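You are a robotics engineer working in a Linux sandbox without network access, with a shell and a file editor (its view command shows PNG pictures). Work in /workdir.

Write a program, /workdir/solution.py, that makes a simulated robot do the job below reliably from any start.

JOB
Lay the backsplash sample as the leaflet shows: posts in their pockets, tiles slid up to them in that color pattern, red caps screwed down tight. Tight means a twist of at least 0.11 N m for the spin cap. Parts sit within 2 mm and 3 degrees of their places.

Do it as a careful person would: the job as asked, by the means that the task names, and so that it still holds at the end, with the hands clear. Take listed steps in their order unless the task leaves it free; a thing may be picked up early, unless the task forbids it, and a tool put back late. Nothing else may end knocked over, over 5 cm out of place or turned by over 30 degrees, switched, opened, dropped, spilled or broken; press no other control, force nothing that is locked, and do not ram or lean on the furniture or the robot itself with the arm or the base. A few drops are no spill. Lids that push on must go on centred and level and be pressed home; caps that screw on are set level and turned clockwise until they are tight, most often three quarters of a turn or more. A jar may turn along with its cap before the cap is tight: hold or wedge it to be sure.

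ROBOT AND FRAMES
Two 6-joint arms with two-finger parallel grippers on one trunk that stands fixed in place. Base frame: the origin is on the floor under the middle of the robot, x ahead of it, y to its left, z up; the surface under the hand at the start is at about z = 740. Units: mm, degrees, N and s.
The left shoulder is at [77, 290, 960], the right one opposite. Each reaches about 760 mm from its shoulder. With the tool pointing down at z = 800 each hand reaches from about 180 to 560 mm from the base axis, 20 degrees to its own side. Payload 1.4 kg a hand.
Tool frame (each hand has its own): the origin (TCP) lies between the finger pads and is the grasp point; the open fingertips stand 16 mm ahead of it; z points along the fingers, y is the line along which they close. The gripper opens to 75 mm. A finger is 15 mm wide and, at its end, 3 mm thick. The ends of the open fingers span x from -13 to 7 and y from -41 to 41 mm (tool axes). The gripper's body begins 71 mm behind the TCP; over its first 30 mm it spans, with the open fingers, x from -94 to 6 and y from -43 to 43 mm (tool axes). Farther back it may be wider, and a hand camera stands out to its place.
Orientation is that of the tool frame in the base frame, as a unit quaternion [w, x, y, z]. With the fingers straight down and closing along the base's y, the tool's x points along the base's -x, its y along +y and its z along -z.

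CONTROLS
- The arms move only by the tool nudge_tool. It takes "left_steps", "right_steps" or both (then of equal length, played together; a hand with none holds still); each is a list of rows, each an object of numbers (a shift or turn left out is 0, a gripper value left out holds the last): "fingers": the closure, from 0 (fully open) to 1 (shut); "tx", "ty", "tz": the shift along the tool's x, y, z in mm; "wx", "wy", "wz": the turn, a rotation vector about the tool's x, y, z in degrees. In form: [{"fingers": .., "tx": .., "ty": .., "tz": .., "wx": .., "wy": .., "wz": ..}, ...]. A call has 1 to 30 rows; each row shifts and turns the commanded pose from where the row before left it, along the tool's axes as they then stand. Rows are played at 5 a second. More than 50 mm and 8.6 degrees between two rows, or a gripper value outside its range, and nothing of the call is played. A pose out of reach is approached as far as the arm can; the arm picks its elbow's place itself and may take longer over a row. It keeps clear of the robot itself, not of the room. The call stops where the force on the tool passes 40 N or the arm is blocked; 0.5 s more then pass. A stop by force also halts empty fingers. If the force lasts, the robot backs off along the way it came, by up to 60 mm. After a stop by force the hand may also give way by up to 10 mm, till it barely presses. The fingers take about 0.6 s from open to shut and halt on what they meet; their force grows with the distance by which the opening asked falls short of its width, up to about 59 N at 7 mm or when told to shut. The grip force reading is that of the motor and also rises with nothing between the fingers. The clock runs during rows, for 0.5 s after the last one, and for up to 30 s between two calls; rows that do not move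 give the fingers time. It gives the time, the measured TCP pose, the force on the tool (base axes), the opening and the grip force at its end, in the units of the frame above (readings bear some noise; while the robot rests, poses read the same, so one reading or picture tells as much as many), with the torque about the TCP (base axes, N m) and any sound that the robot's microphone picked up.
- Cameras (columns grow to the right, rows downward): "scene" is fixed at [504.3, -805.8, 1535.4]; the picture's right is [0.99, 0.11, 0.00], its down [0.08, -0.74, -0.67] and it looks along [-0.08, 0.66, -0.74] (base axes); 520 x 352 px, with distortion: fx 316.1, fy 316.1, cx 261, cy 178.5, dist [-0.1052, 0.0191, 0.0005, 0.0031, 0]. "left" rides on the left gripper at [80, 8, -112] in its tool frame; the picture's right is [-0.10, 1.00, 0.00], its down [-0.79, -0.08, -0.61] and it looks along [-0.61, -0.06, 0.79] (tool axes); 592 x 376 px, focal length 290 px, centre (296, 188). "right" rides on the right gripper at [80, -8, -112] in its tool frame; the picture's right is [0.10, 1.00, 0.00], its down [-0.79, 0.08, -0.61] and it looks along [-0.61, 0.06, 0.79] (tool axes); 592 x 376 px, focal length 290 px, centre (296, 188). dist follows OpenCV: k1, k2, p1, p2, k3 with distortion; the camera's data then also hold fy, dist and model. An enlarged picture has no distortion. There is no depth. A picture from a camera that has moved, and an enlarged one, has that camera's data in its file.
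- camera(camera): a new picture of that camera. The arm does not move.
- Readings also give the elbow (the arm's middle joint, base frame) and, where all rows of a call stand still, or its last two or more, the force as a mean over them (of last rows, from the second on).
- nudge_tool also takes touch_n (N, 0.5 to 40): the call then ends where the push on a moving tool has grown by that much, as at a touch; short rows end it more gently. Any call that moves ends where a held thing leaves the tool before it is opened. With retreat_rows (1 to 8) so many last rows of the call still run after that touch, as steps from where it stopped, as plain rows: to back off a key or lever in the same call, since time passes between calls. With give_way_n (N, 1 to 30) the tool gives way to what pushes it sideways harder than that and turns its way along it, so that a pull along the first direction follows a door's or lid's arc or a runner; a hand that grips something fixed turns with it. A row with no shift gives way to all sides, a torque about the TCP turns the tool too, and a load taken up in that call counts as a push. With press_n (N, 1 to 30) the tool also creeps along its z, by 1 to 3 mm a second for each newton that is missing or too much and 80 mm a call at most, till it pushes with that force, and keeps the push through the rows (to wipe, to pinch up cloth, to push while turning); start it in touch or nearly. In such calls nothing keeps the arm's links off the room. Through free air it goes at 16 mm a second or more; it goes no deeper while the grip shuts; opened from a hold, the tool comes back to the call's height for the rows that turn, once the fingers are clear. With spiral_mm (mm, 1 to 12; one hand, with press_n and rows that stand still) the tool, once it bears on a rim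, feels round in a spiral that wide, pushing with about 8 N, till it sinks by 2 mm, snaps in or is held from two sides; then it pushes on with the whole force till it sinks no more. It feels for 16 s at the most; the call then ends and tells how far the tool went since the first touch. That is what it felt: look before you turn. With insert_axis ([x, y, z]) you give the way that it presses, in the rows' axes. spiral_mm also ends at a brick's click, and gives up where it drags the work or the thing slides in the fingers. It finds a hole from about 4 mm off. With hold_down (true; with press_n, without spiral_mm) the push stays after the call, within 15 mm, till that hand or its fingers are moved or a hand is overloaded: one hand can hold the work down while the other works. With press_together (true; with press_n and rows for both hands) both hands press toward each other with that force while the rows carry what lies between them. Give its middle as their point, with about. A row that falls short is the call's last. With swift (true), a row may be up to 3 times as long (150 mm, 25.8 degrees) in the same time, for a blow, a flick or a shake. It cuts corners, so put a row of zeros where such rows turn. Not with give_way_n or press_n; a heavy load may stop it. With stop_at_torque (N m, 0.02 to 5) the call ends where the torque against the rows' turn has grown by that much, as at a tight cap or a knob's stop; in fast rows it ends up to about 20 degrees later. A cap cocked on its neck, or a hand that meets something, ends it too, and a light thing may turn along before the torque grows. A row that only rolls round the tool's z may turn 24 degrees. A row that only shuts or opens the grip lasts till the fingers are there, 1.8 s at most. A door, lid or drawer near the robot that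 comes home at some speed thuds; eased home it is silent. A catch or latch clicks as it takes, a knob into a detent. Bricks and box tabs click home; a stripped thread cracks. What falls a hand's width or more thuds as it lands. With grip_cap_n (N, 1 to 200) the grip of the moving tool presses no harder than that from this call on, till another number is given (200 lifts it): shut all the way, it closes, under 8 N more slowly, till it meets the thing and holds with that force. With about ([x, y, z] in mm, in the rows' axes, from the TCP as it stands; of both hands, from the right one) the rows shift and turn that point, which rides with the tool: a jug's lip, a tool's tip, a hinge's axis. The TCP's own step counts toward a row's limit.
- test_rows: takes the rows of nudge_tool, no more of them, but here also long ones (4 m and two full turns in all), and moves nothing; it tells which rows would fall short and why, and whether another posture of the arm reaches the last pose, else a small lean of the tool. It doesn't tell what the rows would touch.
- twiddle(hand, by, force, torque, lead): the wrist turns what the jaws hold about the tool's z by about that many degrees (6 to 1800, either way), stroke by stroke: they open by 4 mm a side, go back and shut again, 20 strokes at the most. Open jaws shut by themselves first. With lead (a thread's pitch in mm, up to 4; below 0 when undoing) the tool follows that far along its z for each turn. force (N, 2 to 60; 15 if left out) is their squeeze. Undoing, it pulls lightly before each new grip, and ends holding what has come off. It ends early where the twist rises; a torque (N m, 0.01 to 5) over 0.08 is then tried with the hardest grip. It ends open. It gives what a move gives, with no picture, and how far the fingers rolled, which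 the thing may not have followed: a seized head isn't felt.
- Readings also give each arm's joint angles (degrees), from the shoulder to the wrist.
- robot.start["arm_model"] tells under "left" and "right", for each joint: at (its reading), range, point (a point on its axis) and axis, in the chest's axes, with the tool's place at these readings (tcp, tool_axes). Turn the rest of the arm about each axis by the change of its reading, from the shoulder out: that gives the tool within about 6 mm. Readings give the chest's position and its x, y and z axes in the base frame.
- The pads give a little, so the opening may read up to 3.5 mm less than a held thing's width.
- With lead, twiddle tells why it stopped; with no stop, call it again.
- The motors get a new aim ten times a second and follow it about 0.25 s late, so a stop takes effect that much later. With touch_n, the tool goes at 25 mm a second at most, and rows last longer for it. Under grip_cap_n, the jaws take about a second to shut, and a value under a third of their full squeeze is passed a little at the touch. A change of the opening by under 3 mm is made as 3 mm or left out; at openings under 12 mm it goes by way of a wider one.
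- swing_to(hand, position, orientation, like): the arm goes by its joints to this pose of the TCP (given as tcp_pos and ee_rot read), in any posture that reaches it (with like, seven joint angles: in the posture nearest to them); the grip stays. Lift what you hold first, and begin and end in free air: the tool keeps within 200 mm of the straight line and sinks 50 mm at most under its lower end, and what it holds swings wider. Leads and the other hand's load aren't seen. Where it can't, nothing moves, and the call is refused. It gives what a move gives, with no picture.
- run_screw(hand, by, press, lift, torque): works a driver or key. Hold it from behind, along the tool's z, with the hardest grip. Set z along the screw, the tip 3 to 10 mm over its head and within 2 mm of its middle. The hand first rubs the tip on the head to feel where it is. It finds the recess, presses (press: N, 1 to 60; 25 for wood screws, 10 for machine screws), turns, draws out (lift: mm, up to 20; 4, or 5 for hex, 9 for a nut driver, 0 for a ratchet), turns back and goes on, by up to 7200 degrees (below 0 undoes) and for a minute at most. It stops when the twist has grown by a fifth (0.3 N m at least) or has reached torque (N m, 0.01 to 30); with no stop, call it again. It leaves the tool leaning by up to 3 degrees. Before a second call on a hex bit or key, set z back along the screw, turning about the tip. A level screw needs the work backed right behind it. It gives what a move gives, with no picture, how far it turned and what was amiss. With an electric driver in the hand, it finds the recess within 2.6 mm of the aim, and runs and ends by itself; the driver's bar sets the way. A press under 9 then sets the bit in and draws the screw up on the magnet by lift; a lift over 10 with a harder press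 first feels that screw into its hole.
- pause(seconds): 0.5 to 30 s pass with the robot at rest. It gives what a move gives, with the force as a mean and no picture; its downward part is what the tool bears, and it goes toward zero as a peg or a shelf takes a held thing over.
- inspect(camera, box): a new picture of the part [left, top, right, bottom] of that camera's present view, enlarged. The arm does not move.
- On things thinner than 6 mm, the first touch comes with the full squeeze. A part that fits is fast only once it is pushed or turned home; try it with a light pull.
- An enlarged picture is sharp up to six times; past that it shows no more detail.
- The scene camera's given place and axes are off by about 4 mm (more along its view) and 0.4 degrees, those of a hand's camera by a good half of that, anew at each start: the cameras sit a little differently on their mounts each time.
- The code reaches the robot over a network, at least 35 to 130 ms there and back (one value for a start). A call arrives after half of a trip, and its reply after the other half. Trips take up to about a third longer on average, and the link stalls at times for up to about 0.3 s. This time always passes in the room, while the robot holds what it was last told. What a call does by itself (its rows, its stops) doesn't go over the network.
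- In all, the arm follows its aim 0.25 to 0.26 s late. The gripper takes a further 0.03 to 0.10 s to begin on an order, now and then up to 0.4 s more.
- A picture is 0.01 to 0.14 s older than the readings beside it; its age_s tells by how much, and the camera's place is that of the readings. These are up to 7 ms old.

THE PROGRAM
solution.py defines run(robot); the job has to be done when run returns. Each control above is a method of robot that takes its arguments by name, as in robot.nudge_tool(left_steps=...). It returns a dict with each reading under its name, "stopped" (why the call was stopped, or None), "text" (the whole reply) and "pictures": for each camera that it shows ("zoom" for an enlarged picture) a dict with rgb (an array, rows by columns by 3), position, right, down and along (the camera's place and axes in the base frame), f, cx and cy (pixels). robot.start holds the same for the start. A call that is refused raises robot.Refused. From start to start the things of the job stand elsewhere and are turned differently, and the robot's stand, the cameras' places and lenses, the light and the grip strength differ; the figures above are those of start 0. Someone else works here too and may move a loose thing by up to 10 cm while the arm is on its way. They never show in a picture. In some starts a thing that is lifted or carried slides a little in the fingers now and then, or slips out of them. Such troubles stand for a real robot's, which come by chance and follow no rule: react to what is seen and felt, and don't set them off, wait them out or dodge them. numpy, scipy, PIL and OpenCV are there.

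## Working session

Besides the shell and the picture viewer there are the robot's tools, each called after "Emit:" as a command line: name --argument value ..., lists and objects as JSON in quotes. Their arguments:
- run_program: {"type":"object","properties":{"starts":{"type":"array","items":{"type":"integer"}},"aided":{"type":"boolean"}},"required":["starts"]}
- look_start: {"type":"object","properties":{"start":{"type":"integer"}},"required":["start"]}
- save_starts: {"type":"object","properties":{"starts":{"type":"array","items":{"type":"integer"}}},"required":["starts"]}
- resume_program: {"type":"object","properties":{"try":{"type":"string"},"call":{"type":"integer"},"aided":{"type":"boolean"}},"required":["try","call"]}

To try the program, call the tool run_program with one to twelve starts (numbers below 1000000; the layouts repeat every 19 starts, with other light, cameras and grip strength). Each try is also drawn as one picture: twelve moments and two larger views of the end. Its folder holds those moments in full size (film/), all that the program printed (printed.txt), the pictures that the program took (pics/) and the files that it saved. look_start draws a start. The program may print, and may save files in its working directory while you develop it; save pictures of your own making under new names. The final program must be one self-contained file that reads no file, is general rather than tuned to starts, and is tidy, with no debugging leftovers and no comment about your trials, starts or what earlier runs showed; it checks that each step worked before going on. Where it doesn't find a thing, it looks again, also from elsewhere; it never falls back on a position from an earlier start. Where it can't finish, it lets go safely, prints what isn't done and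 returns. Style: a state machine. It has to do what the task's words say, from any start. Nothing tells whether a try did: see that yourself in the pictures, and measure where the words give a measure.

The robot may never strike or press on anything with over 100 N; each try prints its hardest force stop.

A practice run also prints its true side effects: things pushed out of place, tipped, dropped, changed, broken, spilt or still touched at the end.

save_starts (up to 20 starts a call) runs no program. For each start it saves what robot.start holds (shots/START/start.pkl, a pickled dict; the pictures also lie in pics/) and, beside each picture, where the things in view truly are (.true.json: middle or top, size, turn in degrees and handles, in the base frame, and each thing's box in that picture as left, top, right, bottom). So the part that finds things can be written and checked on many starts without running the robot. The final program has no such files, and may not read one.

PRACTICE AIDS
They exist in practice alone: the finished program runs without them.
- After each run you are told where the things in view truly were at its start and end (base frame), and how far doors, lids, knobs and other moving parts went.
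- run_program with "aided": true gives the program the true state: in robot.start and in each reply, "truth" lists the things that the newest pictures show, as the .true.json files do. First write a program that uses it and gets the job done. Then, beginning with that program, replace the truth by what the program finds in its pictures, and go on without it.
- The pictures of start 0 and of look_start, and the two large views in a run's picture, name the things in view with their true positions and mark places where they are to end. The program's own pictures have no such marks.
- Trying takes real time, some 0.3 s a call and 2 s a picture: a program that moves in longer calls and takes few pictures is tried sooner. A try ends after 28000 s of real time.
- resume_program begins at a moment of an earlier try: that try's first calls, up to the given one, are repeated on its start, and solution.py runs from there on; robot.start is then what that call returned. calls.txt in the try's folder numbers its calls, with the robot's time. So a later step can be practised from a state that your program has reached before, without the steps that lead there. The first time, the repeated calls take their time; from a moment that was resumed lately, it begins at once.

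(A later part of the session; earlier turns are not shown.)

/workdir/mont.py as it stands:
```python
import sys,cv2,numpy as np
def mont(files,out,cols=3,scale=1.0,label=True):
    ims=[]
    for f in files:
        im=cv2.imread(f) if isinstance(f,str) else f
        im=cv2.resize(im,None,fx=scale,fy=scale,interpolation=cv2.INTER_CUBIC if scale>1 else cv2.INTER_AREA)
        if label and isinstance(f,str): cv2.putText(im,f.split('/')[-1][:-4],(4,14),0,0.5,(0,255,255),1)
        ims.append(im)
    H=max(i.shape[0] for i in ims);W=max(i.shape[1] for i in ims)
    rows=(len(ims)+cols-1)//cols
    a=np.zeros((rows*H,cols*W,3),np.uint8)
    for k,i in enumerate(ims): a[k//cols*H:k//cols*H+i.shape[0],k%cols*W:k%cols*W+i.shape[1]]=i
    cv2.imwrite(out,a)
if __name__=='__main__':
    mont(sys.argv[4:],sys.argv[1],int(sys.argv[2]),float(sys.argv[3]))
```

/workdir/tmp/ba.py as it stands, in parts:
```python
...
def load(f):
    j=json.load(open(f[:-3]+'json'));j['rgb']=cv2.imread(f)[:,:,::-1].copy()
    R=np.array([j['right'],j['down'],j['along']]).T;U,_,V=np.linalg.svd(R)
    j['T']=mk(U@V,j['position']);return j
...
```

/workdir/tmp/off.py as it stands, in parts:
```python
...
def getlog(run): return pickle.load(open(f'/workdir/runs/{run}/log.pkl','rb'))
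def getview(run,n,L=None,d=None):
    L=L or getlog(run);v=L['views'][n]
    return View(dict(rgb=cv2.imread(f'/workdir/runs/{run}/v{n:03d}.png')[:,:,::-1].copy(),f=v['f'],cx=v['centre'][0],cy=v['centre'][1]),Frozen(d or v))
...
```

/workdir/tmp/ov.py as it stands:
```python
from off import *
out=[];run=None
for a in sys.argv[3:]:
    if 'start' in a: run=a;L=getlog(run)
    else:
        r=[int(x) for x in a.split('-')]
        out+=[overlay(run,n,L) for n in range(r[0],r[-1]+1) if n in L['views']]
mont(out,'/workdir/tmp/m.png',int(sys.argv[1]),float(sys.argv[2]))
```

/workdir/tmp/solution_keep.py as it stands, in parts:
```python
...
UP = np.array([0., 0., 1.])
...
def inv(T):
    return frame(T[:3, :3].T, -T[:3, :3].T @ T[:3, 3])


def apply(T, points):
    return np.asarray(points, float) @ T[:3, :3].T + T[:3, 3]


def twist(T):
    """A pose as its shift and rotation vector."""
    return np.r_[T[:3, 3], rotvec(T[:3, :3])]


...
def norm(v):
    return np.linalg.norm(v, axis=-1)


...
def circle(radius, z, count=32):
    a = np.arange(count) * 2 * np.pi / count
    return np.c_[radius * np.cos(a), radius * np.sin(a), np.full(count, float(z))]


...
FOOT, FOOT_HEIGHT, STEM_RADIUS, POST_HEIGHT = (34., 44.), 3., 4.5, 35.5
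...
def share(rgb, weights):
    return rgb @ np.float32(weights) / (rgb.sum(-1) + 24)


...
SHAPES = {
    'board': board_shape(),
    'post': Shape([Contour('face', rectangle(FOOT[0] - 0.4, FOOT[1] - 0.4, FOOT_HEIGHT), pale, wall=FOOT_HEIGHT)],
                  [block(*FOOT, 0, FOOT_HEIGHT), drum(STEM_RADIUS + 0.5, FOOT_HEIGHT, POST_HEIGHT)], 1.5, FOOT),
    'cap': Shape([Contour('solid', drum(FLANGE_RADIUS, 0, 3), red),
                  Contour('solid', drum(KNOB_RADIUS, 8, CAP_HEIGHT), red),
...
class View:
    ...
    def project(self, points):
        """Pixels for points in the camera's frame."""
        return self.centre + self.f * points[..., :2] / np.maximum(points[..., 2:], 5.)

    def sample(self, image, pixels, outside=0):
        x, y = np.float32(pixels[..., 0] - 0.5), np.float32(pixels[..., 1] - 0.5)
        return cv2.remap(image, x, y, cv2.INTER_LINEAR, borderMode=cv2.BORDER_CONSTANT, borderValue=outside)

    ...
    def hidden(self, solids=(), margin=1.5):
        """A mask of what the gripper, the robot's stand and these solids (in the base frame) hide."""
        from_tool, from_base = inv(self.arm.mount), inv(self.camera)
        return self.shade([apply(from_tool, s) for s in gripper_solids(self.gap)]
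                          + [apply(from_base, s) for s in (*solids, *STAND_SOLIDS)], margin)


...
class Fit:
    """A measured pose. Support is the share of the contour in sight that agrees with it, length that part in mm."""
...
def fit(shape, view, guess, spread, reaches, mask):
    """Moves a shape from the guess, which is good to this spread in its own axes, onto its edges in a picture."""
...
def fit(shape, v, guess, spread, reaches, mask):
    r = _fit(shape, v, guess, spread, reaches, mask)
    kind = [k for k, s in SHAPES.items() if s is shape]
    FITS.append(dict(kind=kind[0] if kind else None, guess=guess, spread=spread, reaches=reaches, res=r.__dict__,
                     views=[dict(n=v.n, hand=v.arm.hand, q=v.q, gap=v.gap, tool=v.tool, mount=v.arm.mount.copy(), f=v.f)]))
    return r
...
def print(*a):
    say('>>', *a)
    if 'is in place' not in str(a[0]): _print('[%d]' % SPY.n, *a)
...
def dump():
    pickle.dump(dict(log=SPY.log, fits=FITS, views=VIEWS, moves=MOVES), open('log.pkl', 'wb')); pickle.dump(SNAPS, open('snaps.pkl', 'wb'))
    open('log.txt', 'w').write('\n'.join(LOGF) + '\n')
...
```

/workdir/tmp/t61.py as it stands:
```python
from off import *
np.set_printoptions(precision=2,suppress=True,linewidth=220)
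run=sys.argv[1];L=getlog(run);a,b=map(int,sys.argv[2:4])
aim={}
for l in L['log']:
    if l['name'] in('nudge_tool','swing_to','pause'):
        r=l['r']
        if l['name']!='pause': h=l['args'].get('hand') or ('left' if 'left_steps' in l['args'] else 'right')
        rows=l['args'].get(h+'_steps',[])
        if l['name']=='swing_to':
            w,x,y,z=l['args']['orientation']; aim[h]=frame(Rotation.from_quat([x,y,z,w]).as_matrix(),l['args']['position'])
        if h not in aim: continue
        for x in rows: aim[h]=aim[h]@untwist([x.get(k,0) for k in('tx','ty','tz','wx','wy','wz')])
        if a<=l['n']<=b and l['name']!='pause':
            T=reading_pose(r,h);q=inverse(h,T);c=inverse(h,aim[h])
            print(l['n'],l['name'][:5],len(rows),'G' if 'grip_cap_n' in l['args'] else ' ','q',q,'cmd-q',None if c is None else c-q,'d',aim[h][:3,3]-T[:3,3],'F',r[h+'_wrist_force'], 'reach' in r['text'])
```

```bash
cd /workdir/tmp; python3 t61.py 027_start112 36 52;  python3 t61.py 027_start112 130 200
```

```text
36 nudge 2   q [ -6.05  26.2  112.18  42.51  -0.09 -74.55] cmd-q [-0.21 -0.96 -0.35 -0.1   0.4  -0.  ] d [ 5.27 -0.59  6.71] F [0.1, 0.1, -1.6] False
38 nudge 4   q [-12.96  27.87 114.87  39.45  12.48 -70.52] cmd-q [-0.27  0.44  0.59 -0.49  0.61  0.13] d [-2.83  0.79 -3.39] F [-0.8, 1.1, 0.6] False
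40 nudge 4   q [-19.14  30.32 116.16  37.07  22.49 -63.62] cmd-q [-0.3   0.96 -0.02  0.02  0.56  0.37] d [-2.18  0.34 -3.74] F [0.5, -0.5, 0.8] False
42 nudge 3   q [-24.41  34.62 115.75  36.37  31.07 -56.81] cmd-q [-0.31  0.6  -0.32 -0.83  0.87  0.18] d [ 3.62 -1.46 -1.13] F [-2.3, 1.4, 0.9] False
44 nudge 9   q [-31.96  48.75 108.33  42.31  50.24 -43.  ] cmd-q [ 0.22  2.41 -0.34 -1.63 -0.02  1.16] d [ -1.87   1.95 -13.48] F [-3.4, 0.9, 9.5] False
45 nudge 3   q [-31.82  48.85 108.16  42.7   50.27 -42.71] cmd-q [ 0.52  2.47  0.74 -2.7  -0.75  0.95] d [ -6.27   5.15 -18.13] F [-0.4, -0.6, 11.3] False
46 nudge 3   q [-31.79  48.81 108.22  42.6   50.25 -42.59] cmd-q [ 0.53  2.66  0.71 -2.82 -0.77  0.9 ] d [ -6.39   5.25 -19.19] F [-1.4, -1.3, 10.9] False
47 nudge 3   q [-31.8   48.87 108.16  42.68  50.26 -42.45] cmd-q [ 0.56  2.76  0.79 -3.11 -0.82  0.81] d [ -6.5    5.45 -20.25] F [-0.6, -1.0, 10.9] False
48 nudge 3   q [-31.82  48.77 108.36  42.37  50.34 -42.61] cmd-q [ 0.61  3.02  0.62 -3.02 -0.94  1.  ] d [ -6.81   5.65 -21.42] F [-1.2, -1.8, 13.2] False
49 nudge 3   q [-31.81  48.93 108.14  42.65  50.36 -42.41] cmd-q [ 0.63  3.02  0.85 -3.49 -1.01  0.85] d [ -7.03   5.85 -22.48] F [-0.2, -1.6, 13.1] False
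50 nudge 3   q [-31.8   48.92 108.16  42.62  50.36 -42.43] cmd-q [ 0.62  3.03  0.83 -3.47 -1.01  0.87] d [ -7.03   5.75 -22.48] F [-0.7, -2.1, 12.2] False
51 nudge 2   q [-31.94  48.69 108.28  42.83  50.53 -42.65] cmd-q [ 0.14  0.23 -0.12 -0.21 -0.17  0.22] d [ 0.1  0.4 -1.7] F [1.1, -0.4, 1.7] False
52 nudge 2   q [-31.91  48.48 107.95  42.82  50.74 -42.36] cmd-q [ 0.11  0.44  0.22 -0.2  -0.38 -0.07] d [-2.2  1.4 -3.5] F [0.0, -0.6, 0.8] False
131 nudge 3   q [-43.77  25.65 120.38  17.01  18.81  44.35] cmd-q [ 0.09  0.46  0.48 -0.37  0.14  0.1 ] d [-1.72  2.93 -4.26] F [-0.3, -0.7, 0.6] False
132 nudge 2   q [-44.09  25.47 120.43  16.9   18.92  44.14] cmd-q [-0.02 -1.16 -0.02 -0.    0.05 -0.29] d [ 2.53 -2.22  7.06] F [1.4, -0.9, -0.4] False
133 nudge 4   q [-43.61  28.59 121.61  12.83  18.81  43.95] cmd-q [-0.1   0.54  0.35 -0.41  0.16  0.18] d [-2.04  1.6  -4.17] F [-0.1, -0.5, 1.9] False
134 nudge 2   q [-43.91  28.29 121.73  12.49  18.8   44.04] cmd-q [-0.28 -0.89 -0.7   0.16  0.2   0.45] d [ 4.52 -6.4   8.06] F [1.0, -1.3, -1.8] False
135 nudge 5 G q [-43.87  28.13 121.42  12.63  18.79  44.07] cmd-q [-0.31 -0.74 -0.4   0.02  0.2   0.41] d [ 2.82 -5.    6.06] F [1.3, -0.6, 1.0] False
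136 nudge 23   q [33.79 59.4  56.22 32.4   1.59  3.  ] cmd-q [-0.09  0.29  1.6  -1.48 -0.2   0.06] d [-1.45 -2.85 -9.9 ] F [0.1, -0.4, 1.2] False
137 swing 0   q [33.74 59.36 57.02 31.86  1.68  3.03] cmd-q [-0.04  0.33  0.8  -0.94 -0.29  0.03] d [-0.25 -1.65 -6.5 ] F [3.0, 1.6, 1.0] False
140 nudge 5   q [36.24 64.15 52.75 32.4  -8.02  0.42] cmd-q [ 0.2   1.68 -0.57 -2.19 -0.43 -0.6 ] d [  4.38   4.85 -10.03] F [-3.6, -3.4, 3.2] False
141 nudge 2   q [36.17 64.2  52.7  32.39 -7.99  0.48] cmd-q [ 0.08  1.76 -0.54 -2.49 -0.49 -0.71] d [  5.77   4.16 -10.56] F [-6.7, -5.8, 3.9] False
142 nudge 2   q [36.23 64.25 52.54 32.52 -8.02  0.43] cmd-q [ 0.23  1.84 -0.39 -2.93 -0.48 -0.72] d [  5.47   5.91 -11.58] F [-1.7, -1.0, 3.0] False
143 nudge 2   q [36.15 64.3  52.56 32.46 -8.11  0.43] cmd-q [ 0.12  1.92  0.5  -3.21 -0.41 -0.77] d [  3.04   3.   -17.06] F [0.1, 1.0, 6.4] False
144 nudge 2   q [36.27 64.25 52.73 32.25 -8.21  0.33] cmd-q [ 0.21  2.07  0.34 -3.33  0.02 -0.73] d [  2.47   5.22 -17.68] F [-1.1, -0.5, 6.2] False
145 nudge 2   q [36.19 64.31 52.54 32.36 -8.2   0.3 ] cmd-q [ 0.09  2.14 -0.39 -3.76  0.02 -0.74] d [  7.35   7.27 -13.44] F [-6.2, -4.7, 5.7] False
146 nudge 3   q [36.23 64.26 52.67 32.22 -8.39  0.21] cmd-q [ 0.05  2.2  -0.51 -3.61  0.21 -0.65] d [  7.25   7.27 -13.54] F [-5.2, -4.1, 4.8] False
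147 nudge 7   q [36.16 62.51 47.37 38.38 -8.35  0.03] cmd-q [ 0.11 -1.13 -0.68  0.37 -0.07 -0.12] d [ 2.58  3.17 14.8 ] F [-0.6, -0.8, -1.5] False
148 nudge 7   q [36.28 63.37 50.45 34.18 -8.34  0.07] cmd-q [ 0.03  0.94  0.64 -0.55  0.04  0.12] d [ -2.93  -1.77 -12.23] F [1.3, 0.6, 1.5] False
149 swing 0   q [36.28 63.38 50.47 34.15 -8.34  0.07] cmd-q [ 0.03  0.92  0.61 -0.52  0.04  0.12] d [ -2.93  -1.77 -12.03] F [2.1, 0.4, 1.5] False
152 nudge 5   q [ 38.56  67.77  46.98  32.23 -15.97  -1.05] cmd-q [ 0.02  2.65 -1.28 -0.23 -0.38 -0.24] d [ -0.68  -1.38 -18.88] F [-6.9, -5.8, 4.8] False
153 nudge 3   q [ 38.33  68.01  46.59  32.15 -16.08  -0.97] cmd-q [-0.16  2.57 -0.96  0.1   0.06 -0.03] d [ -2.18  -3.6  -20.69] F [-5.8, -3.6, 4.4] False
154 nudge 3   q [ 38.38  68.41  45.82  32.34 -16.01  -0.87] cmd-q [-0.01  2.3  -0.23 -0.09 -0.01 -0.13] d [ -4.52  -3.58 -21.95] F [-3.8, -2.5, 3.4] False
155 nudge 3   q [ 38.4   68.45  45.84  32.22 -16.16  -0.84] cmd-q [-0.03  2.36  0.68  0.03  0.14 -0.17] d [ -8.62  -6.57 -28.02] F [-1.2, -1.3, 4.7] False
156 nudge 3   q [ 38.41  68.36  46.1   31.88 -16.13  -0.91] cmd-q [-0.04  2.54  0.45  0.37  0.12 -0.12] d [ -9.19  -7.23 -29.02] F [1.5, 0.9, 6.0] False
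157 nudge 3   q [ 38.43  68.35  46.14  31.74 -16.18  -0.9 ] cmd-q [-0.06  2.65 -0.04  0.79  0.18 -0.13] d [ -8.8   -7.05 -27.99] F [-0.3, -0.1, 3.9] False
158 nudge 3   q [ 38.43  68.43  45.96  31.84 -16.17  -0.9 ] cmd-q [-0.06  2.57  0.14  0.69  0.17 -0.14] d [ -9.    -7.15 -28.09] F [-0.1, 0.2, 5.1] False
159 nudge 7   q [ 38.37  67.01  40.24  39.86 -16.01  -0.75] cmd-q [ 0.04 -1.14 -0.64  0.48 -0.13 -0.19] d [ 2.42  2.12 14.76] F [0.8, 0.6, -0.3] False
160 nudge 7   q [ 38.35  67.91  44.02  35.65 -16.28  -0.99] cmd-q [ 0.    0.9   0.77 -0.43 -0.09 -0.01] d [ -3.37  -2.93 -12.95] F [-0.2, -0.7, 1.6] False
161 swing 0   q [ 38.38  67.83  44.76  35.48 -16.23  -1.02] cmd-q [-0.02  0.98  0.03 -0.27 -0.14  0.03] d [-1.17 -1.73 -9.55] F [-0.3, 0.4, 1.1] False
164 nudge 4   q [ 37.95  65.48  53.02  24.61 -15.74  -2.35] cmd-q [-0.33  0.2   1.36 -1.04  0.78 -0.49] d [-1.94 -2.75 -8.95] F [2.8, 2.5, 2.1] False
165 nudge 3   q [ 37.94  65.27  53.8   23.72 -15.64  -2.42] cmd-q [-0.33  2.2   0.64 -0.21  0.71 -0.44] d [ -6.63  -6.66 -26.41] F [-2.8, -1.7, 5.6] False
166 nudge 3   q [ 37.95  65.44  53.44  23.95 -15.71  -2.29] cmd-q [-0.35  2.13  0.56 -0.18  0.8  -0.3 ] d [ -6.17  -6.38 -25.35] F [-5.6, -2.7, 4.4] False
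167 nudge 3   q [ 37.96  65.24  53.92  23.43 -15.76  -2.48] cmd-q [-0.37  2.41  0.57  0.33  0.88 -0.41] d [ -8.56  -8.09 -29.23] F [0.2, 1.0, 5.1] False
168 nudge 3   q [ 37.91  65.45  53.49  23.74 -15.73  -2.57] cmd-q [-0.33  2.3   0.54  0.3   0.89 -0.05] d [ -8.22  -7.52 -27.86] F [-1.3, -0.5, 4.1] False
169 nudge 3   q [ 37.86  65.51  53.45  23.68 -15.56  -2.45] cmd-q [-0.29  2.33  1.07  0.12  0.75 -0.16] d [-10.02  -8.75 -30.85] F [-4.2, -3.2, 4.7] False
170 nudge 3   q [ 37.89  65.59  53.26  23.82 -15.72  -2.55] cmd-q [-0.32  2.25  1.26 -0.03  0.91 -0.07] d [-10.12  -8.75 -30.95] F [-4.4, -2.7, 5.1] False
171 nudge 7   q [ 37.86  63.16  49.18  31.3  -15.66  -2.44] cmd-q [-0.03 -1.19 -0.58  0.42  0.12 -0.18] d [ 2.71  2.35 14.93] F [-1.4, 0.1, -1.7] False
172 nudge 23   q [-36.94  24.52 131.46  -6.85   5.99  32.54] cmd-q [-0.01  2.07  0.33 -1.57  0.32  0.19] d [ -2.03   2.45 -11.73] F [-2.7, 0.7, 10.0] False
173 swing 0   q [-36.84  24.61 131.44  -7.01   6.03  32.54] cmd-q [-0.11  1.98  0.35 -1.4   0.28  0.19] d [ -2.93   2.15 -11.53] F [-1.9, 1.6, 7.5] False
174 nudge 8   q [-36.93  26.61 131.27 -11.19   7.2   31.89] cmd-q [-0.02  4.57  0.66 -2.4  -0.89  0.84] d [-11.25   4.33 -27.36] F [-9.1, 6.7, 21.4] False
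175 nudge 2   q [-36.85  26.36 131.19 -11.11   7.47  31.84] cmd-q [-0.08  0.25  0.08 -0.08 -0.27  0.06] d [-1.7 -0.4 -1.8] F [-0.8, -0.4, 3.2] False
176 nudge 2   q [-36.89  26.36 131.18 -11.1    7.49  31.87] cmd-q [-0.04  0.24  0.09 -0.09 -0.29  0.03] d [-1.6 -0.2 -1.8] F [-0.7, 0.4, 0.7] False
177 nudge 4   q [-36.74  20.8  130.02  -4.82   7.41  31.71] cmd-q [-0.15 -0.78 -0.75  0.92  0.08  0.16] d [ 2.61 -3.04  7.03] F [0.3, 0.2, -2.2] False
178 nudge 10 G q [-43.23  19.3  117.1   26.84  18.19  43.46] cmd-q [-0.15  0.11 -0.26  0.32  0.19  0.3 ] d [-0.15 -0.63  0.35] F [-0.4, 1.0, 0.8] False
179 swing 0   q [-43.23  19.3  117.1   26.84  18.19  43.46] cmd-q [-0.15  0.11 -0.26  0.32  0.19  0.3 ] d [-0.15 -0.63  0.35] F [-0.1, 1.1, -0.2] False
181 nudge 6 G q [-41.76  24.73 109.27  29.11  18.1   42.57] cmd-q [ 0.17  0.1  -0.42  0.16 -0.1  -0.02] d [ 1.88 -0.5   1.12] F [-2.2, 3.3, -0.6] False
182 swing 0   q [-41.71  24.73 109.26  29.13  18.1   42.64] cmd-q [ 0.13  0.11 -0.41  0.14 -0.11 -0.09] d [ 1.68 -0.7   1.02] F [-1.5, 0.9, -0.9] False
184 nudge 4   q [-41.32  29.33 111.59  22.64  18.07  42.67] cmd-q [ 0.16  0.53  0.74 -0.69  0.04  0.23] d [-2.1   3.22 -5.99] F [0.3, -1.2, 2.1] False
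186 nudge 2   q [-41.33  30.52 112.31  20.92  18.43  43.48] cmd-q [ 0.26  0.67  0.26 -0.34  0.23  0.4 ] d [-0.31  3.22 -5.04] F [-0.5, -0.3, 0.6] False
187 nudge 2   q [-41.25  30.51 112.13  20.99  18.29  43.76] cmd-q [ 0.21 -1.07 -0.52 -0.18 -0.32  0.15] d [ 5.93 -4.64  9.11] F [0.5, -0.9, -1.5] False
188 nudge 4   q [-41.33  33.48 112.95  17.54  18.31  43.77] cmd-q [ 0.09  0.49  0.65 -0.9  -0.02 -0.14] d [-1.65  2.25 -5.07] F [0.5, -0.4, 1.0] False
189 nudge 2   q [-41.23  33.36 113.13  16.94  18.27  43.59] cmd-q [ 0.2  -1.18  0.56 -0.48  0.03 -0.29] d [2.31 0.12 5.76] F [1.2, -1.4, -0.5] False
190 nudge 5 G q [-41.19  33.03 113.24  16.75  18.34  43.71] cmd-q [ 0.16 -0.86  0.45 -0.3  -0.05 -0.41] d [1.21 0.52 3.96] F [0.9, -2.0, -0.3] False
191 nudge 22   q [33.86 58.97 57.36 32.26  2.11  3.02] cmd-q [-0.1   0.65  0.82 -0.94 -0.27 -0.09] d [-0.77 -2.6  -9.7 ] F [-4.1, -2.1, 1.9] False
192 swing 0   q [33.79 59.   57.49 32.1   2.15  3.08] cmd-q [-0.03  0.62  0.69 -0.78 -0.3  -0.15] d [-1.07 -2.   -8.9 ] F [1.2, -1.0, 1.4] False
195 nudge 5   q [35.81 65.67 49.26 34.52 -5.54  1.1 ] cmd-q [ 0.15  1.4  -0.33 -0.26 -0.57 -0.23] d [ -1.36  -0.91 -11.55] F [-3.3, -2.7, 1.1] False
196 nudge 2   q [35.63 65.88 49.02 34.59 -5.61  1.05] cmd-q [-0.08  1.31  0.83 -0.94 -0.54  0.11] d [ -2.26  -4.61 -16.32] F [-5.9, -2.9, 4.0] False
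197 nudge 2   q [35.86 65.74 49.23 34.41 -5.7   1.11] cmd-q [ 0.13  1.55  0.71 -0.91 -0.5   0.36] d [ -3.57  -3.1  -17.97] F [-0.5, -1.5, 4.2] False
198 nudge 2   q [35.73 65.85 49.05 34.53 -5.87  1.17] cmd-q [-0.17  1.54  0.92 -1.12 -0.01  0.03] d [ -2.98  -4.35 -19.04] F [0.3, 0.2, 3.9] False
199 nudge 2   q [35.81 65.79 49.22 34.37 -5.67  1.14] cmd-q [-0.04  1.7   0.83 -1.08  0.15  0.05] d [ -4.08  -3.03 -20.1 ] F [-1.5, -1.3, 4.0] False
200 nudge 2   q [35.71 65.81 49.16 34.33 -5.79  1.17] cmd-q [-0.16  1.79  0.93 -1.13 -0.09  0.03] d [ -3.57  -4.92 -21.48] F [0.1, -0.2, 5.2] False
```

```bash
cd /workdir/tmp; python3 ov.py 3 0.7 027_start112 23 26 29 32 37 43 138 150 193 201 180 185; cp m.png m1.png
```

```text
(no output)
```

View /workdir/tmp/m1.png

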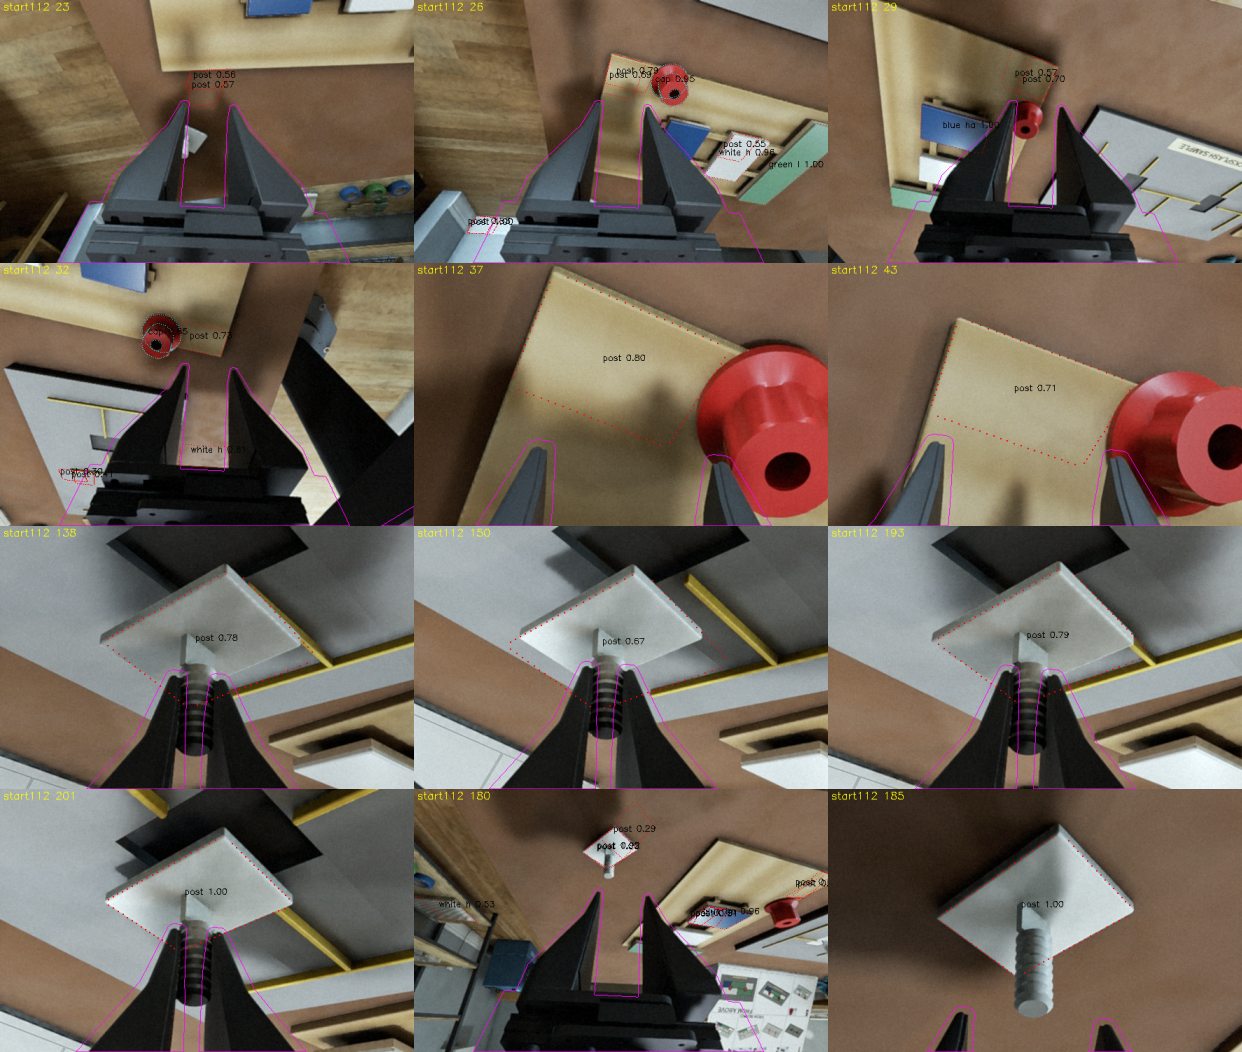

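```bash
cd /workdir/tmp; sed -n 40,80p off.py; cat ov.py; cat rp.py | head -40
```

```text
def startview(run,h,arm):
    st=pickle.load(open(run+'/start.pkl','rb')) if os.path.exists(run+'/start.pkl') else pickle.load(open('/workdir/shots/0/start.pkl','rb'))
    j=loadpic(f'{run}/pics/000_{h}.png');T=reading_pose(st,h);arm.q=inverse(h,T);arm.gap=st[h+'_finger_gap'];arm.mount=inv(T)@j['T'];arm.mount[:3,3]=(80,8*SIDE[h],-112)
    v=View(j,arm);f=fit(finger_shape(v.gap),[v],v.tool,(2,2,2,.25,.25,.25),(6,4,2,1),masks=[np.zeros((376,592),np.uint8)])
    arm.mount=inv(f.pose)@v.camera;return f
class Frozen:
    def __init__(s,d): s.d=d;s.hand=d['hand'];s.mount=d['mount'];s.q=d['q'];s.gap=d['gap']
    def true_pose(s,q): return s.d['tool']
def getlog(run): return pickle.load(open(f'/workdir/runs/{run}/log.pkl','rb'))
def getview(run,n,L=None,d=None):
    L=L or getlog(run);v=L['views'][n]
    return View(dict(rgb=cv2.imread(f'/workdir/runs/{run}/v{n:03d}.png')[:,:,::-1].copy(),f=v['f'],cx=v['centre'][0],cy=v['centre'][1]),Frozen(d or v))
def overlay(run,n,L=None,last=2):
    L=L or getlog(run);F=[f for f in L['fits'] if f['kind'] and any(v['n']==n for v in f['views'])];im=None
    best={}
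    for f in F: best[(f['kind'],tuple(np.round(f['res']['pose'][:2,3]/25)))]=f
    for f in best.values():
        v=getview(run,n,L,[v for v in f['views'] if v['n']==n][0]);im=draw(v,[(f['kind'],Fit(**f['res']))],im)
    if im is None: im=draw(getview(run,n,L),[])
    cv2.putText(im,f'{run[4:]} {n}',(4,14),0,.5,(0,255,255),1);return im
from off import *
out=[];run=None
for a in sys.argv[3:]:
    if 'start' in a: run=a;L=getlog(run)
    else:
        r=[int(x) for x in a.split('-')]
        out+=[overlay(run,n,L) for n in range(r[0],r[-1]+1) if n in L['views']]
mont(out,'/workdir/tmp/m.png',int(sys.argv[1]),float(sys.argv[2]))
from off import *
import copy
src=open('/workdir/parts/z_dev.py').read()
exec(src[src.index('def loads'):src.index('for st in State')])
class Replay:
    class Refused(Exception): pass
    def __init__(s,run,n): s.run=run;s.L=getlog(run);s.log={l['n']:l for l in s.L['log']};s.n=n
    def pic(s,n):
        v=s.L['views'][n];return dict(rgb=cv2.imread(f'/workdir/runs/{s.run}/v%03d.png'%n)[:,:,::-1],f=v['f'],cx=v['centre'][0],cy=v['centre'][1])
    def view(s,job,n):
        v=s.L['views'][n];a=[a for a in job.arms if a.hand==v['hand']][0];a.q,a.gap=v['q'],v['gap'];job.arm=a;return View(s.pic(n),a)
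def snaps(run): return pickle.load(open(f'/workdir/runs/{run}/snaps.pkl','rb'))
def job_at(run,S,n):
    j=loads(copy.deepcopy(S[n][1]),Replay(run,n))
    for a in j.arms: a.__dict__.setdefault('caution',0)
    return j
def checks(runs):
    for run in runs:
        S=snaps(run);L=getlog(run);log={l['n']:l for l in L['log']}
        for n,(st,_) in S.items():
            if st!='CHECK': continue
            k=n+1
            while k in log and log[k]['name']!='camera': k+=1
            if k+1 in log and log[k+1]['name']=='inspect': yield run,S,n,k
```

```bash
cd /workdir/tmp; cat > t62.py <<'EOF'
from off import *
rows=[]
for d in sorted(glob.glob('../runs/02[3-7]_*')):
    run=os.path.basename(d)
    try: L=getlog(run)
    except Exception: continue
    best={}
    for f in L['fits']:
        if f['kind']=='post' and f['res']['support']>=0.65 and f['res']['length']>30:
            key=(f['views'][0]['n'],tuple(np.round(f['res']['pose'][:2,3]/25)))
            if key not in best or Fit(**f['res']).merit>Fit(**best[key]['res']).merit: best[key]=f
    for (n,_),f in best.items():
        if n==0: continue
        v=getview(run,n,L,f['views'][0]);T=inv(v.camera)@f['res']['pose']
        ring = circle(1., 0., 24); ring /= abs(ring).max(1, keepdims=True)
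        pts=ring*(FOOT[0]/2-4,FOOT[1]/2-4,0)+FOOT_HEIGHT*UP
        px=v.project(apply(T,pts))[None]
        ok=v.sample(v.hidden(),px,255)[0]==0
        rgb=v.sample(v.rgb,px)[0]
        w=share(rgb,(1,0,-1))
        rows.append((run,n,tuple(f['spread']),v.f>400,f['res']['support'],f['res']['length'],f['res']['surprise'],np.median(w),np.median(w[ok]) if ok.any() else 0,f['res']['pose'][:3,3]))
pickle.dump(rows,open('t62.pkl','wb'))
for sp in sorted({(r[2],r[3]) for r in rows}):
    R=[r for r in rows if (r[2],r[3])==sp];s=np.array([r[4] for r in R]);w=np.array([r[7] for r in R])
    print(sp,len(R),'support',np.percentile(s,[0,2,5,10,25,50]))
    for lo,hi in((.65,.8),(.8,.9),(.9,.95),(.95,1.1)):
        k=(s>=lo)&(s<hi)
        if k.any(): print('    ',lo,k.sum(),'warmth',np.percentile(w[k],[0,10,50,90,98,100]))
for r in rows:
    if r[3] and r[4]<0.9: print(r[0],r[1],r[2],'s%.2f l%.0f sur%.1f w%.2f'%r[4:8])
EOF
python3 t62.py
```

```text
((3, 4, 2, 3, 3, 3), True) 79 support [0.92 0.98 0.98 0.99 0.99 1.  ]
     0.9 1 warmth [0.05 0.05 0.05 0.05 0.05 0.05]
     0.95 78 warmth [-0.02 -0.    0.02  0.05  0.06  0.07]
((3, 5, 2, 3, 3, 3), True) 18 support [0.96 0.97 0.97 0.98 0.99 1.  ]
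     0.95 18 warmth [-0.02 -0.01  0.01  0.03  0.04  0.04]
((4, 4, 4, 4, 4, 4), True) 289 support [0.68 0.8  0.87 0.93 0.99 1.  ]
     0.65 6 warmth [-0.02 -0.02  0.01  0.02  0.02  0.02]
     0.8 13 warmth [-0.01 -0.01  0.01  0.04  0.04  0.04]
     0.9 12 warmth [-0.01  0.    0.03  0.05  0.05  0.05]
     0.95 258 warmth [-0.03  0.01  0.04  0.07  0.08  0.09]
((5, 5, 4, 3, 3, 6), True) 21 support [1. 1. 1. 1. 1. 1.]
     0.95 21 warmth [-0.02 -0.    0.01  0.04  0.04  0.04]
((5, 5, 4, 7, 7, 6), True) 133 support [0.71 0.77 0.91 0.99 1.   1.  ]
     0.65 4 warmth [0.03 0.04 0.09 0.1  0.1  0.1 ]
     0.8 3 warmth [0.02 0.02 0.02 0.11 0.12 0.13]
     0.95 126 warmth [-0.03  0.    0.03  0.07  0.08  0.1 ]
((10, 10, 6.0, 10, 10, 20), False) 668 support [0.65 0.65 0.67 0.69 0.75 0.99]
     0.65 238 warmth [-0.06 -0.01  0.02  0.06  0.11  0.16]
     0.8 42 warmth [-0.05 -0.01  0.02  0.07  0.08  0.09]
     0.9 24 warmth [-0.02 -0.01  0.01  0.08  0.09  0.09]
     0.95 364 warmth [-0.05 -0.01  0.01  0.04  0.07  0.18]
023_start39 76 (4, 4, 4, 4, 4, 4) s0.87 l88 sur0.8 w0.01
023_start45 102 (4, 4, 4, 4, 4, 4) s0.87 l88 sur0.6 w0.04
023_start48 94 (4, 4, 4, 4, 4, 4) s0.68 l76 sur0.9 w0.01
023_start55 61 (4, 4, 4, 4, 4, 4) s0.82 l96 sur0.6 w0.01
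024_start48 69 (4, 4, 4, 4, 4, 4) s0.89 l100 sur1.3 w0.01
025_start59 42 (4, 4, 4, 4, 4, 4) s0.87 l93 sur1.2 w-0.01
025_start60 28 (5, 5, 4, 7, 7, 6) s0.82 l82 sur3.3 w0.02
025_start60 42 (5, 5, 4, 7, 7, 6) s0.78 l68 sur3.4 w0.03
025_start60 56 (5, 5, 4, 7, 7, 6) s0.80 l78 sur3.8 w0.02
025_start70 32 (4, 4, 4, 4, 4, 4) s0.80 l86 sur2.9 w0.03
025_start86 63 (4, 4, 4, 4, 4, 4) s0.88 l99 sur1.7 w0.01
026_start105 61 (4, 4, 4, 4, 4, 4) s0.81 l92 sur1.8 w0.03
027_start112 37 (5, 5, 4, 7, 7, 6) s0.80 l102 sur2.5 w0.13
027_start112 39 (5, 5, 4, 7, 7, 6) s0.71 l88 sur1.5 w0.10
027_start112 41 (5, 5, 4, 7, 7, 6) s0.76 l93 sur1.4 w0.09
027_start112 43 (5, 5, 4, 7, 7, 6) s0.71 l92 sur3.0 w0.08
027_start112 68 (4, 4, 4, 4, 4, 4) s0.88 l87 sur0.3 w0.00
027_start112 138 (4, 4, 4, 4, 4, 4) s0.83 l98 sur4.1 w-0.00
027_start112 150 (4, 4, 4, 4, 4, 4) s0.82 l93 sur3.6 w-0.01
027_start112 162 (4, 4, 4, 4, 4, 4) s0.77 l90 sur2.0 w-0.02
027_start112 162 (4, 4, 4, 4, 4, 4) s0.77 l88 sur6.6 w-0.02
027_start112 193 (4, 4, 4, 4, 4, 4) s0.79 l92 sur3.2 w0.00
027_start118 37 (4, 4, 4, 4, 4, 4) s0.68 l75 sur1.2 w0.02
027_start118 37 (4, 4, 4, 4, 4, 4) s0.75 l82 sur6.2 w0.01
027_start124 66 (4, 4, 4, 4, 4, 4) s0.87 l99 sur1.3 w0.04
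027_start124 105 (4, 4, 4, 4, 4, 4) s0.86 l104 sur0.3 w0.03
```

```bash
cd /workdir/tmp; cat > t63.py <<'EOF'
from off import *
rows=pickle.load(open('t62.pkl','rb'));Ls={}
cases=sorted({(r[0],r[1]) for r in rows if r[2]==(4,4,4,4,4,4)})
out=[]
for run,n in cases:
    L=Ls.setdefault(run,None) or getlog(run);Ls={run:L}
    F=[f for f in L['fits'] if f['kind']=='post' and f['views'][0]['n']==n];f=F[0]
    v=getview(run,n,L,f['views'][0]);m=v.hidden();res=[]
    for spread,reaches in (((4,)*6,(4,2.5,1.5,1)),((4,)*6,(8,6,4,2.5,1.5,1)),((4,)*6,(2.5,1.5,1,1)),((2,2,1.5,2,2,3),(4,2.5,1.5,1)),((2,2,1.5,2,2,3),(2.5,1.5,1,1)),((1,1,1,1,1,2),(4,2.5,1.5,1))):
        r=fit(SHAPES['post'],v,f['guess'],spread,reaches,m)
        res.append(r)
    out.append([r.support for r in res])
    if max(res[0].support,res[1].support)<0.92: print(run,n,*['s%.2f d%.1f'%(r.support,norm(twist(inv(f['guess'])@r.pose)[:3])) for r in res],sep='  ')
out=np.array(out);print((out<0.9).sum(0),(out[:,:2].max(1)<0.9).sum(),(out[:,:3].max(1)<0.9).sum(),(out.max(1)<0.9).sum())
EOF
python3 t63.py
```

```text
023_start48  94  s0.81 d7.5  s0.82 d14.9  s0.91 d6.2  s0.86 d4.6  s0.89 d4.5  s0.71 d3.0
023_start55  61  s0.87 d1.3  s0.86 d1.3  s0.87 d1.3  s0.87 d1.3  s0.87 d1.3  s0.87 d1.3
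024_start48  69  s0.89 d4.4  s0.91 d14.7  s0.93 d4.5  s0.92 d3.3  s0.95 d3.2  s0.92 d2.7
024_start61  38  s0.80 d4.0  s0.92 d4.0  s0.92 d0.9  s0.71 d2.5  s0.92 d0.8  s0.64 d1.2
024_start74  69  s0.91 d1.2  s0.77 d8.3  s0.91 d1.2  s0.89 d1.1  s0.89 d1.1  s0.92 d1.0
025_start59  38  s0.90 d1.5  s0.86 d2.6  s0.90 d1.5  s0.90 d1.5  s0.90 d1.5  s0.90 d1.5
025_start59  42  s0.87 d1.8  s0.87 d1.8  s0.87 d1.8  s0.87 d1.4  s0.87 d1.4  s0.87 d0.3
025_start63  65  s0.90 d0.9  s0.90 d0.9  s0.87 d0.9  s0.86 d0.9  s0.86 d0.9  s0.86 d0.9
025_start70  32  s0.80 d0.6  s0.80 d0.6  s0.80 d0.6  s0.82 d0.8  s0.80 d0.8  s0.73 d1.1
025_start86  63  s0.88 d6.8  s0.87 d6.8  s0.70 d2.9  s0.87 d4.2  s0.69 d2.7  s0.65 d3.0
026_start105  61  s0.81 d7.0  s0.92 d15.7  s0.93 d5.8  s0.85 d4.1  s0.93 d4.1  s0.82 d2.6
026_start79  37  s0.90 d2.5  s0.90 d2.5  s0.90 d2.5  s0.90 d2.4  s0.90 d2.4  s0.90 d2.3
026_start93  70  s0.91 d1.5  s0.91 d1.5  s0.91 d1.5  s0.92 d1.3  s0.92 d1.3  s0.92 d1.1
027_start112  68  s0.88 d1.2  s0.88 d1.2  s0.88 d1.2  s0.88 d1.1  s0.88 d1.1  s0.88 d1.0
027_start112  138  s0.83 d14.2  s0.78 d11.2  s0.91 d3.3  s0.91 d2.2  s0.91 d2.2  s0.81 d0.9
027_start112  150  s0.82 d12.3  s0.67 d16.6  s0.74 d2.2  s0.63 d4.7  s0.73 d0.5  s0.72 d0.3
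027_start112  162  s0.77 d6.4  s0.77 d26.1  s0.74 d5.9  s0.74 d1.0  s0.74 d1.1  s0.70 d0.3
027_start112  193  s0.79 d10.8  s0.79 d10.8  s0.94 d3.3  s0.66 d3.9  s0.92 d2.3  s0.83 d1.4
027_start118  37  s0.68 d1.0  s0.75 d18.9  s0.68 d1.0  s0.67 d1.1  s0.65 d1.1  s0.64 d1.1
027_start124  66  s0.87 d3.5  s0.91 d13.0  s0.99 d2.2  s0.92 d1.7  s0.97 d1.7  s0.95 d1.1
027_start124  105  s0.86 d1.1  s0.78 d3.4  s0.85 d1.1  s0.85 d1.0  s0.86 d1.0  s0.86 d1.0
[17 15 14 18 17 21] 12 9 9
```

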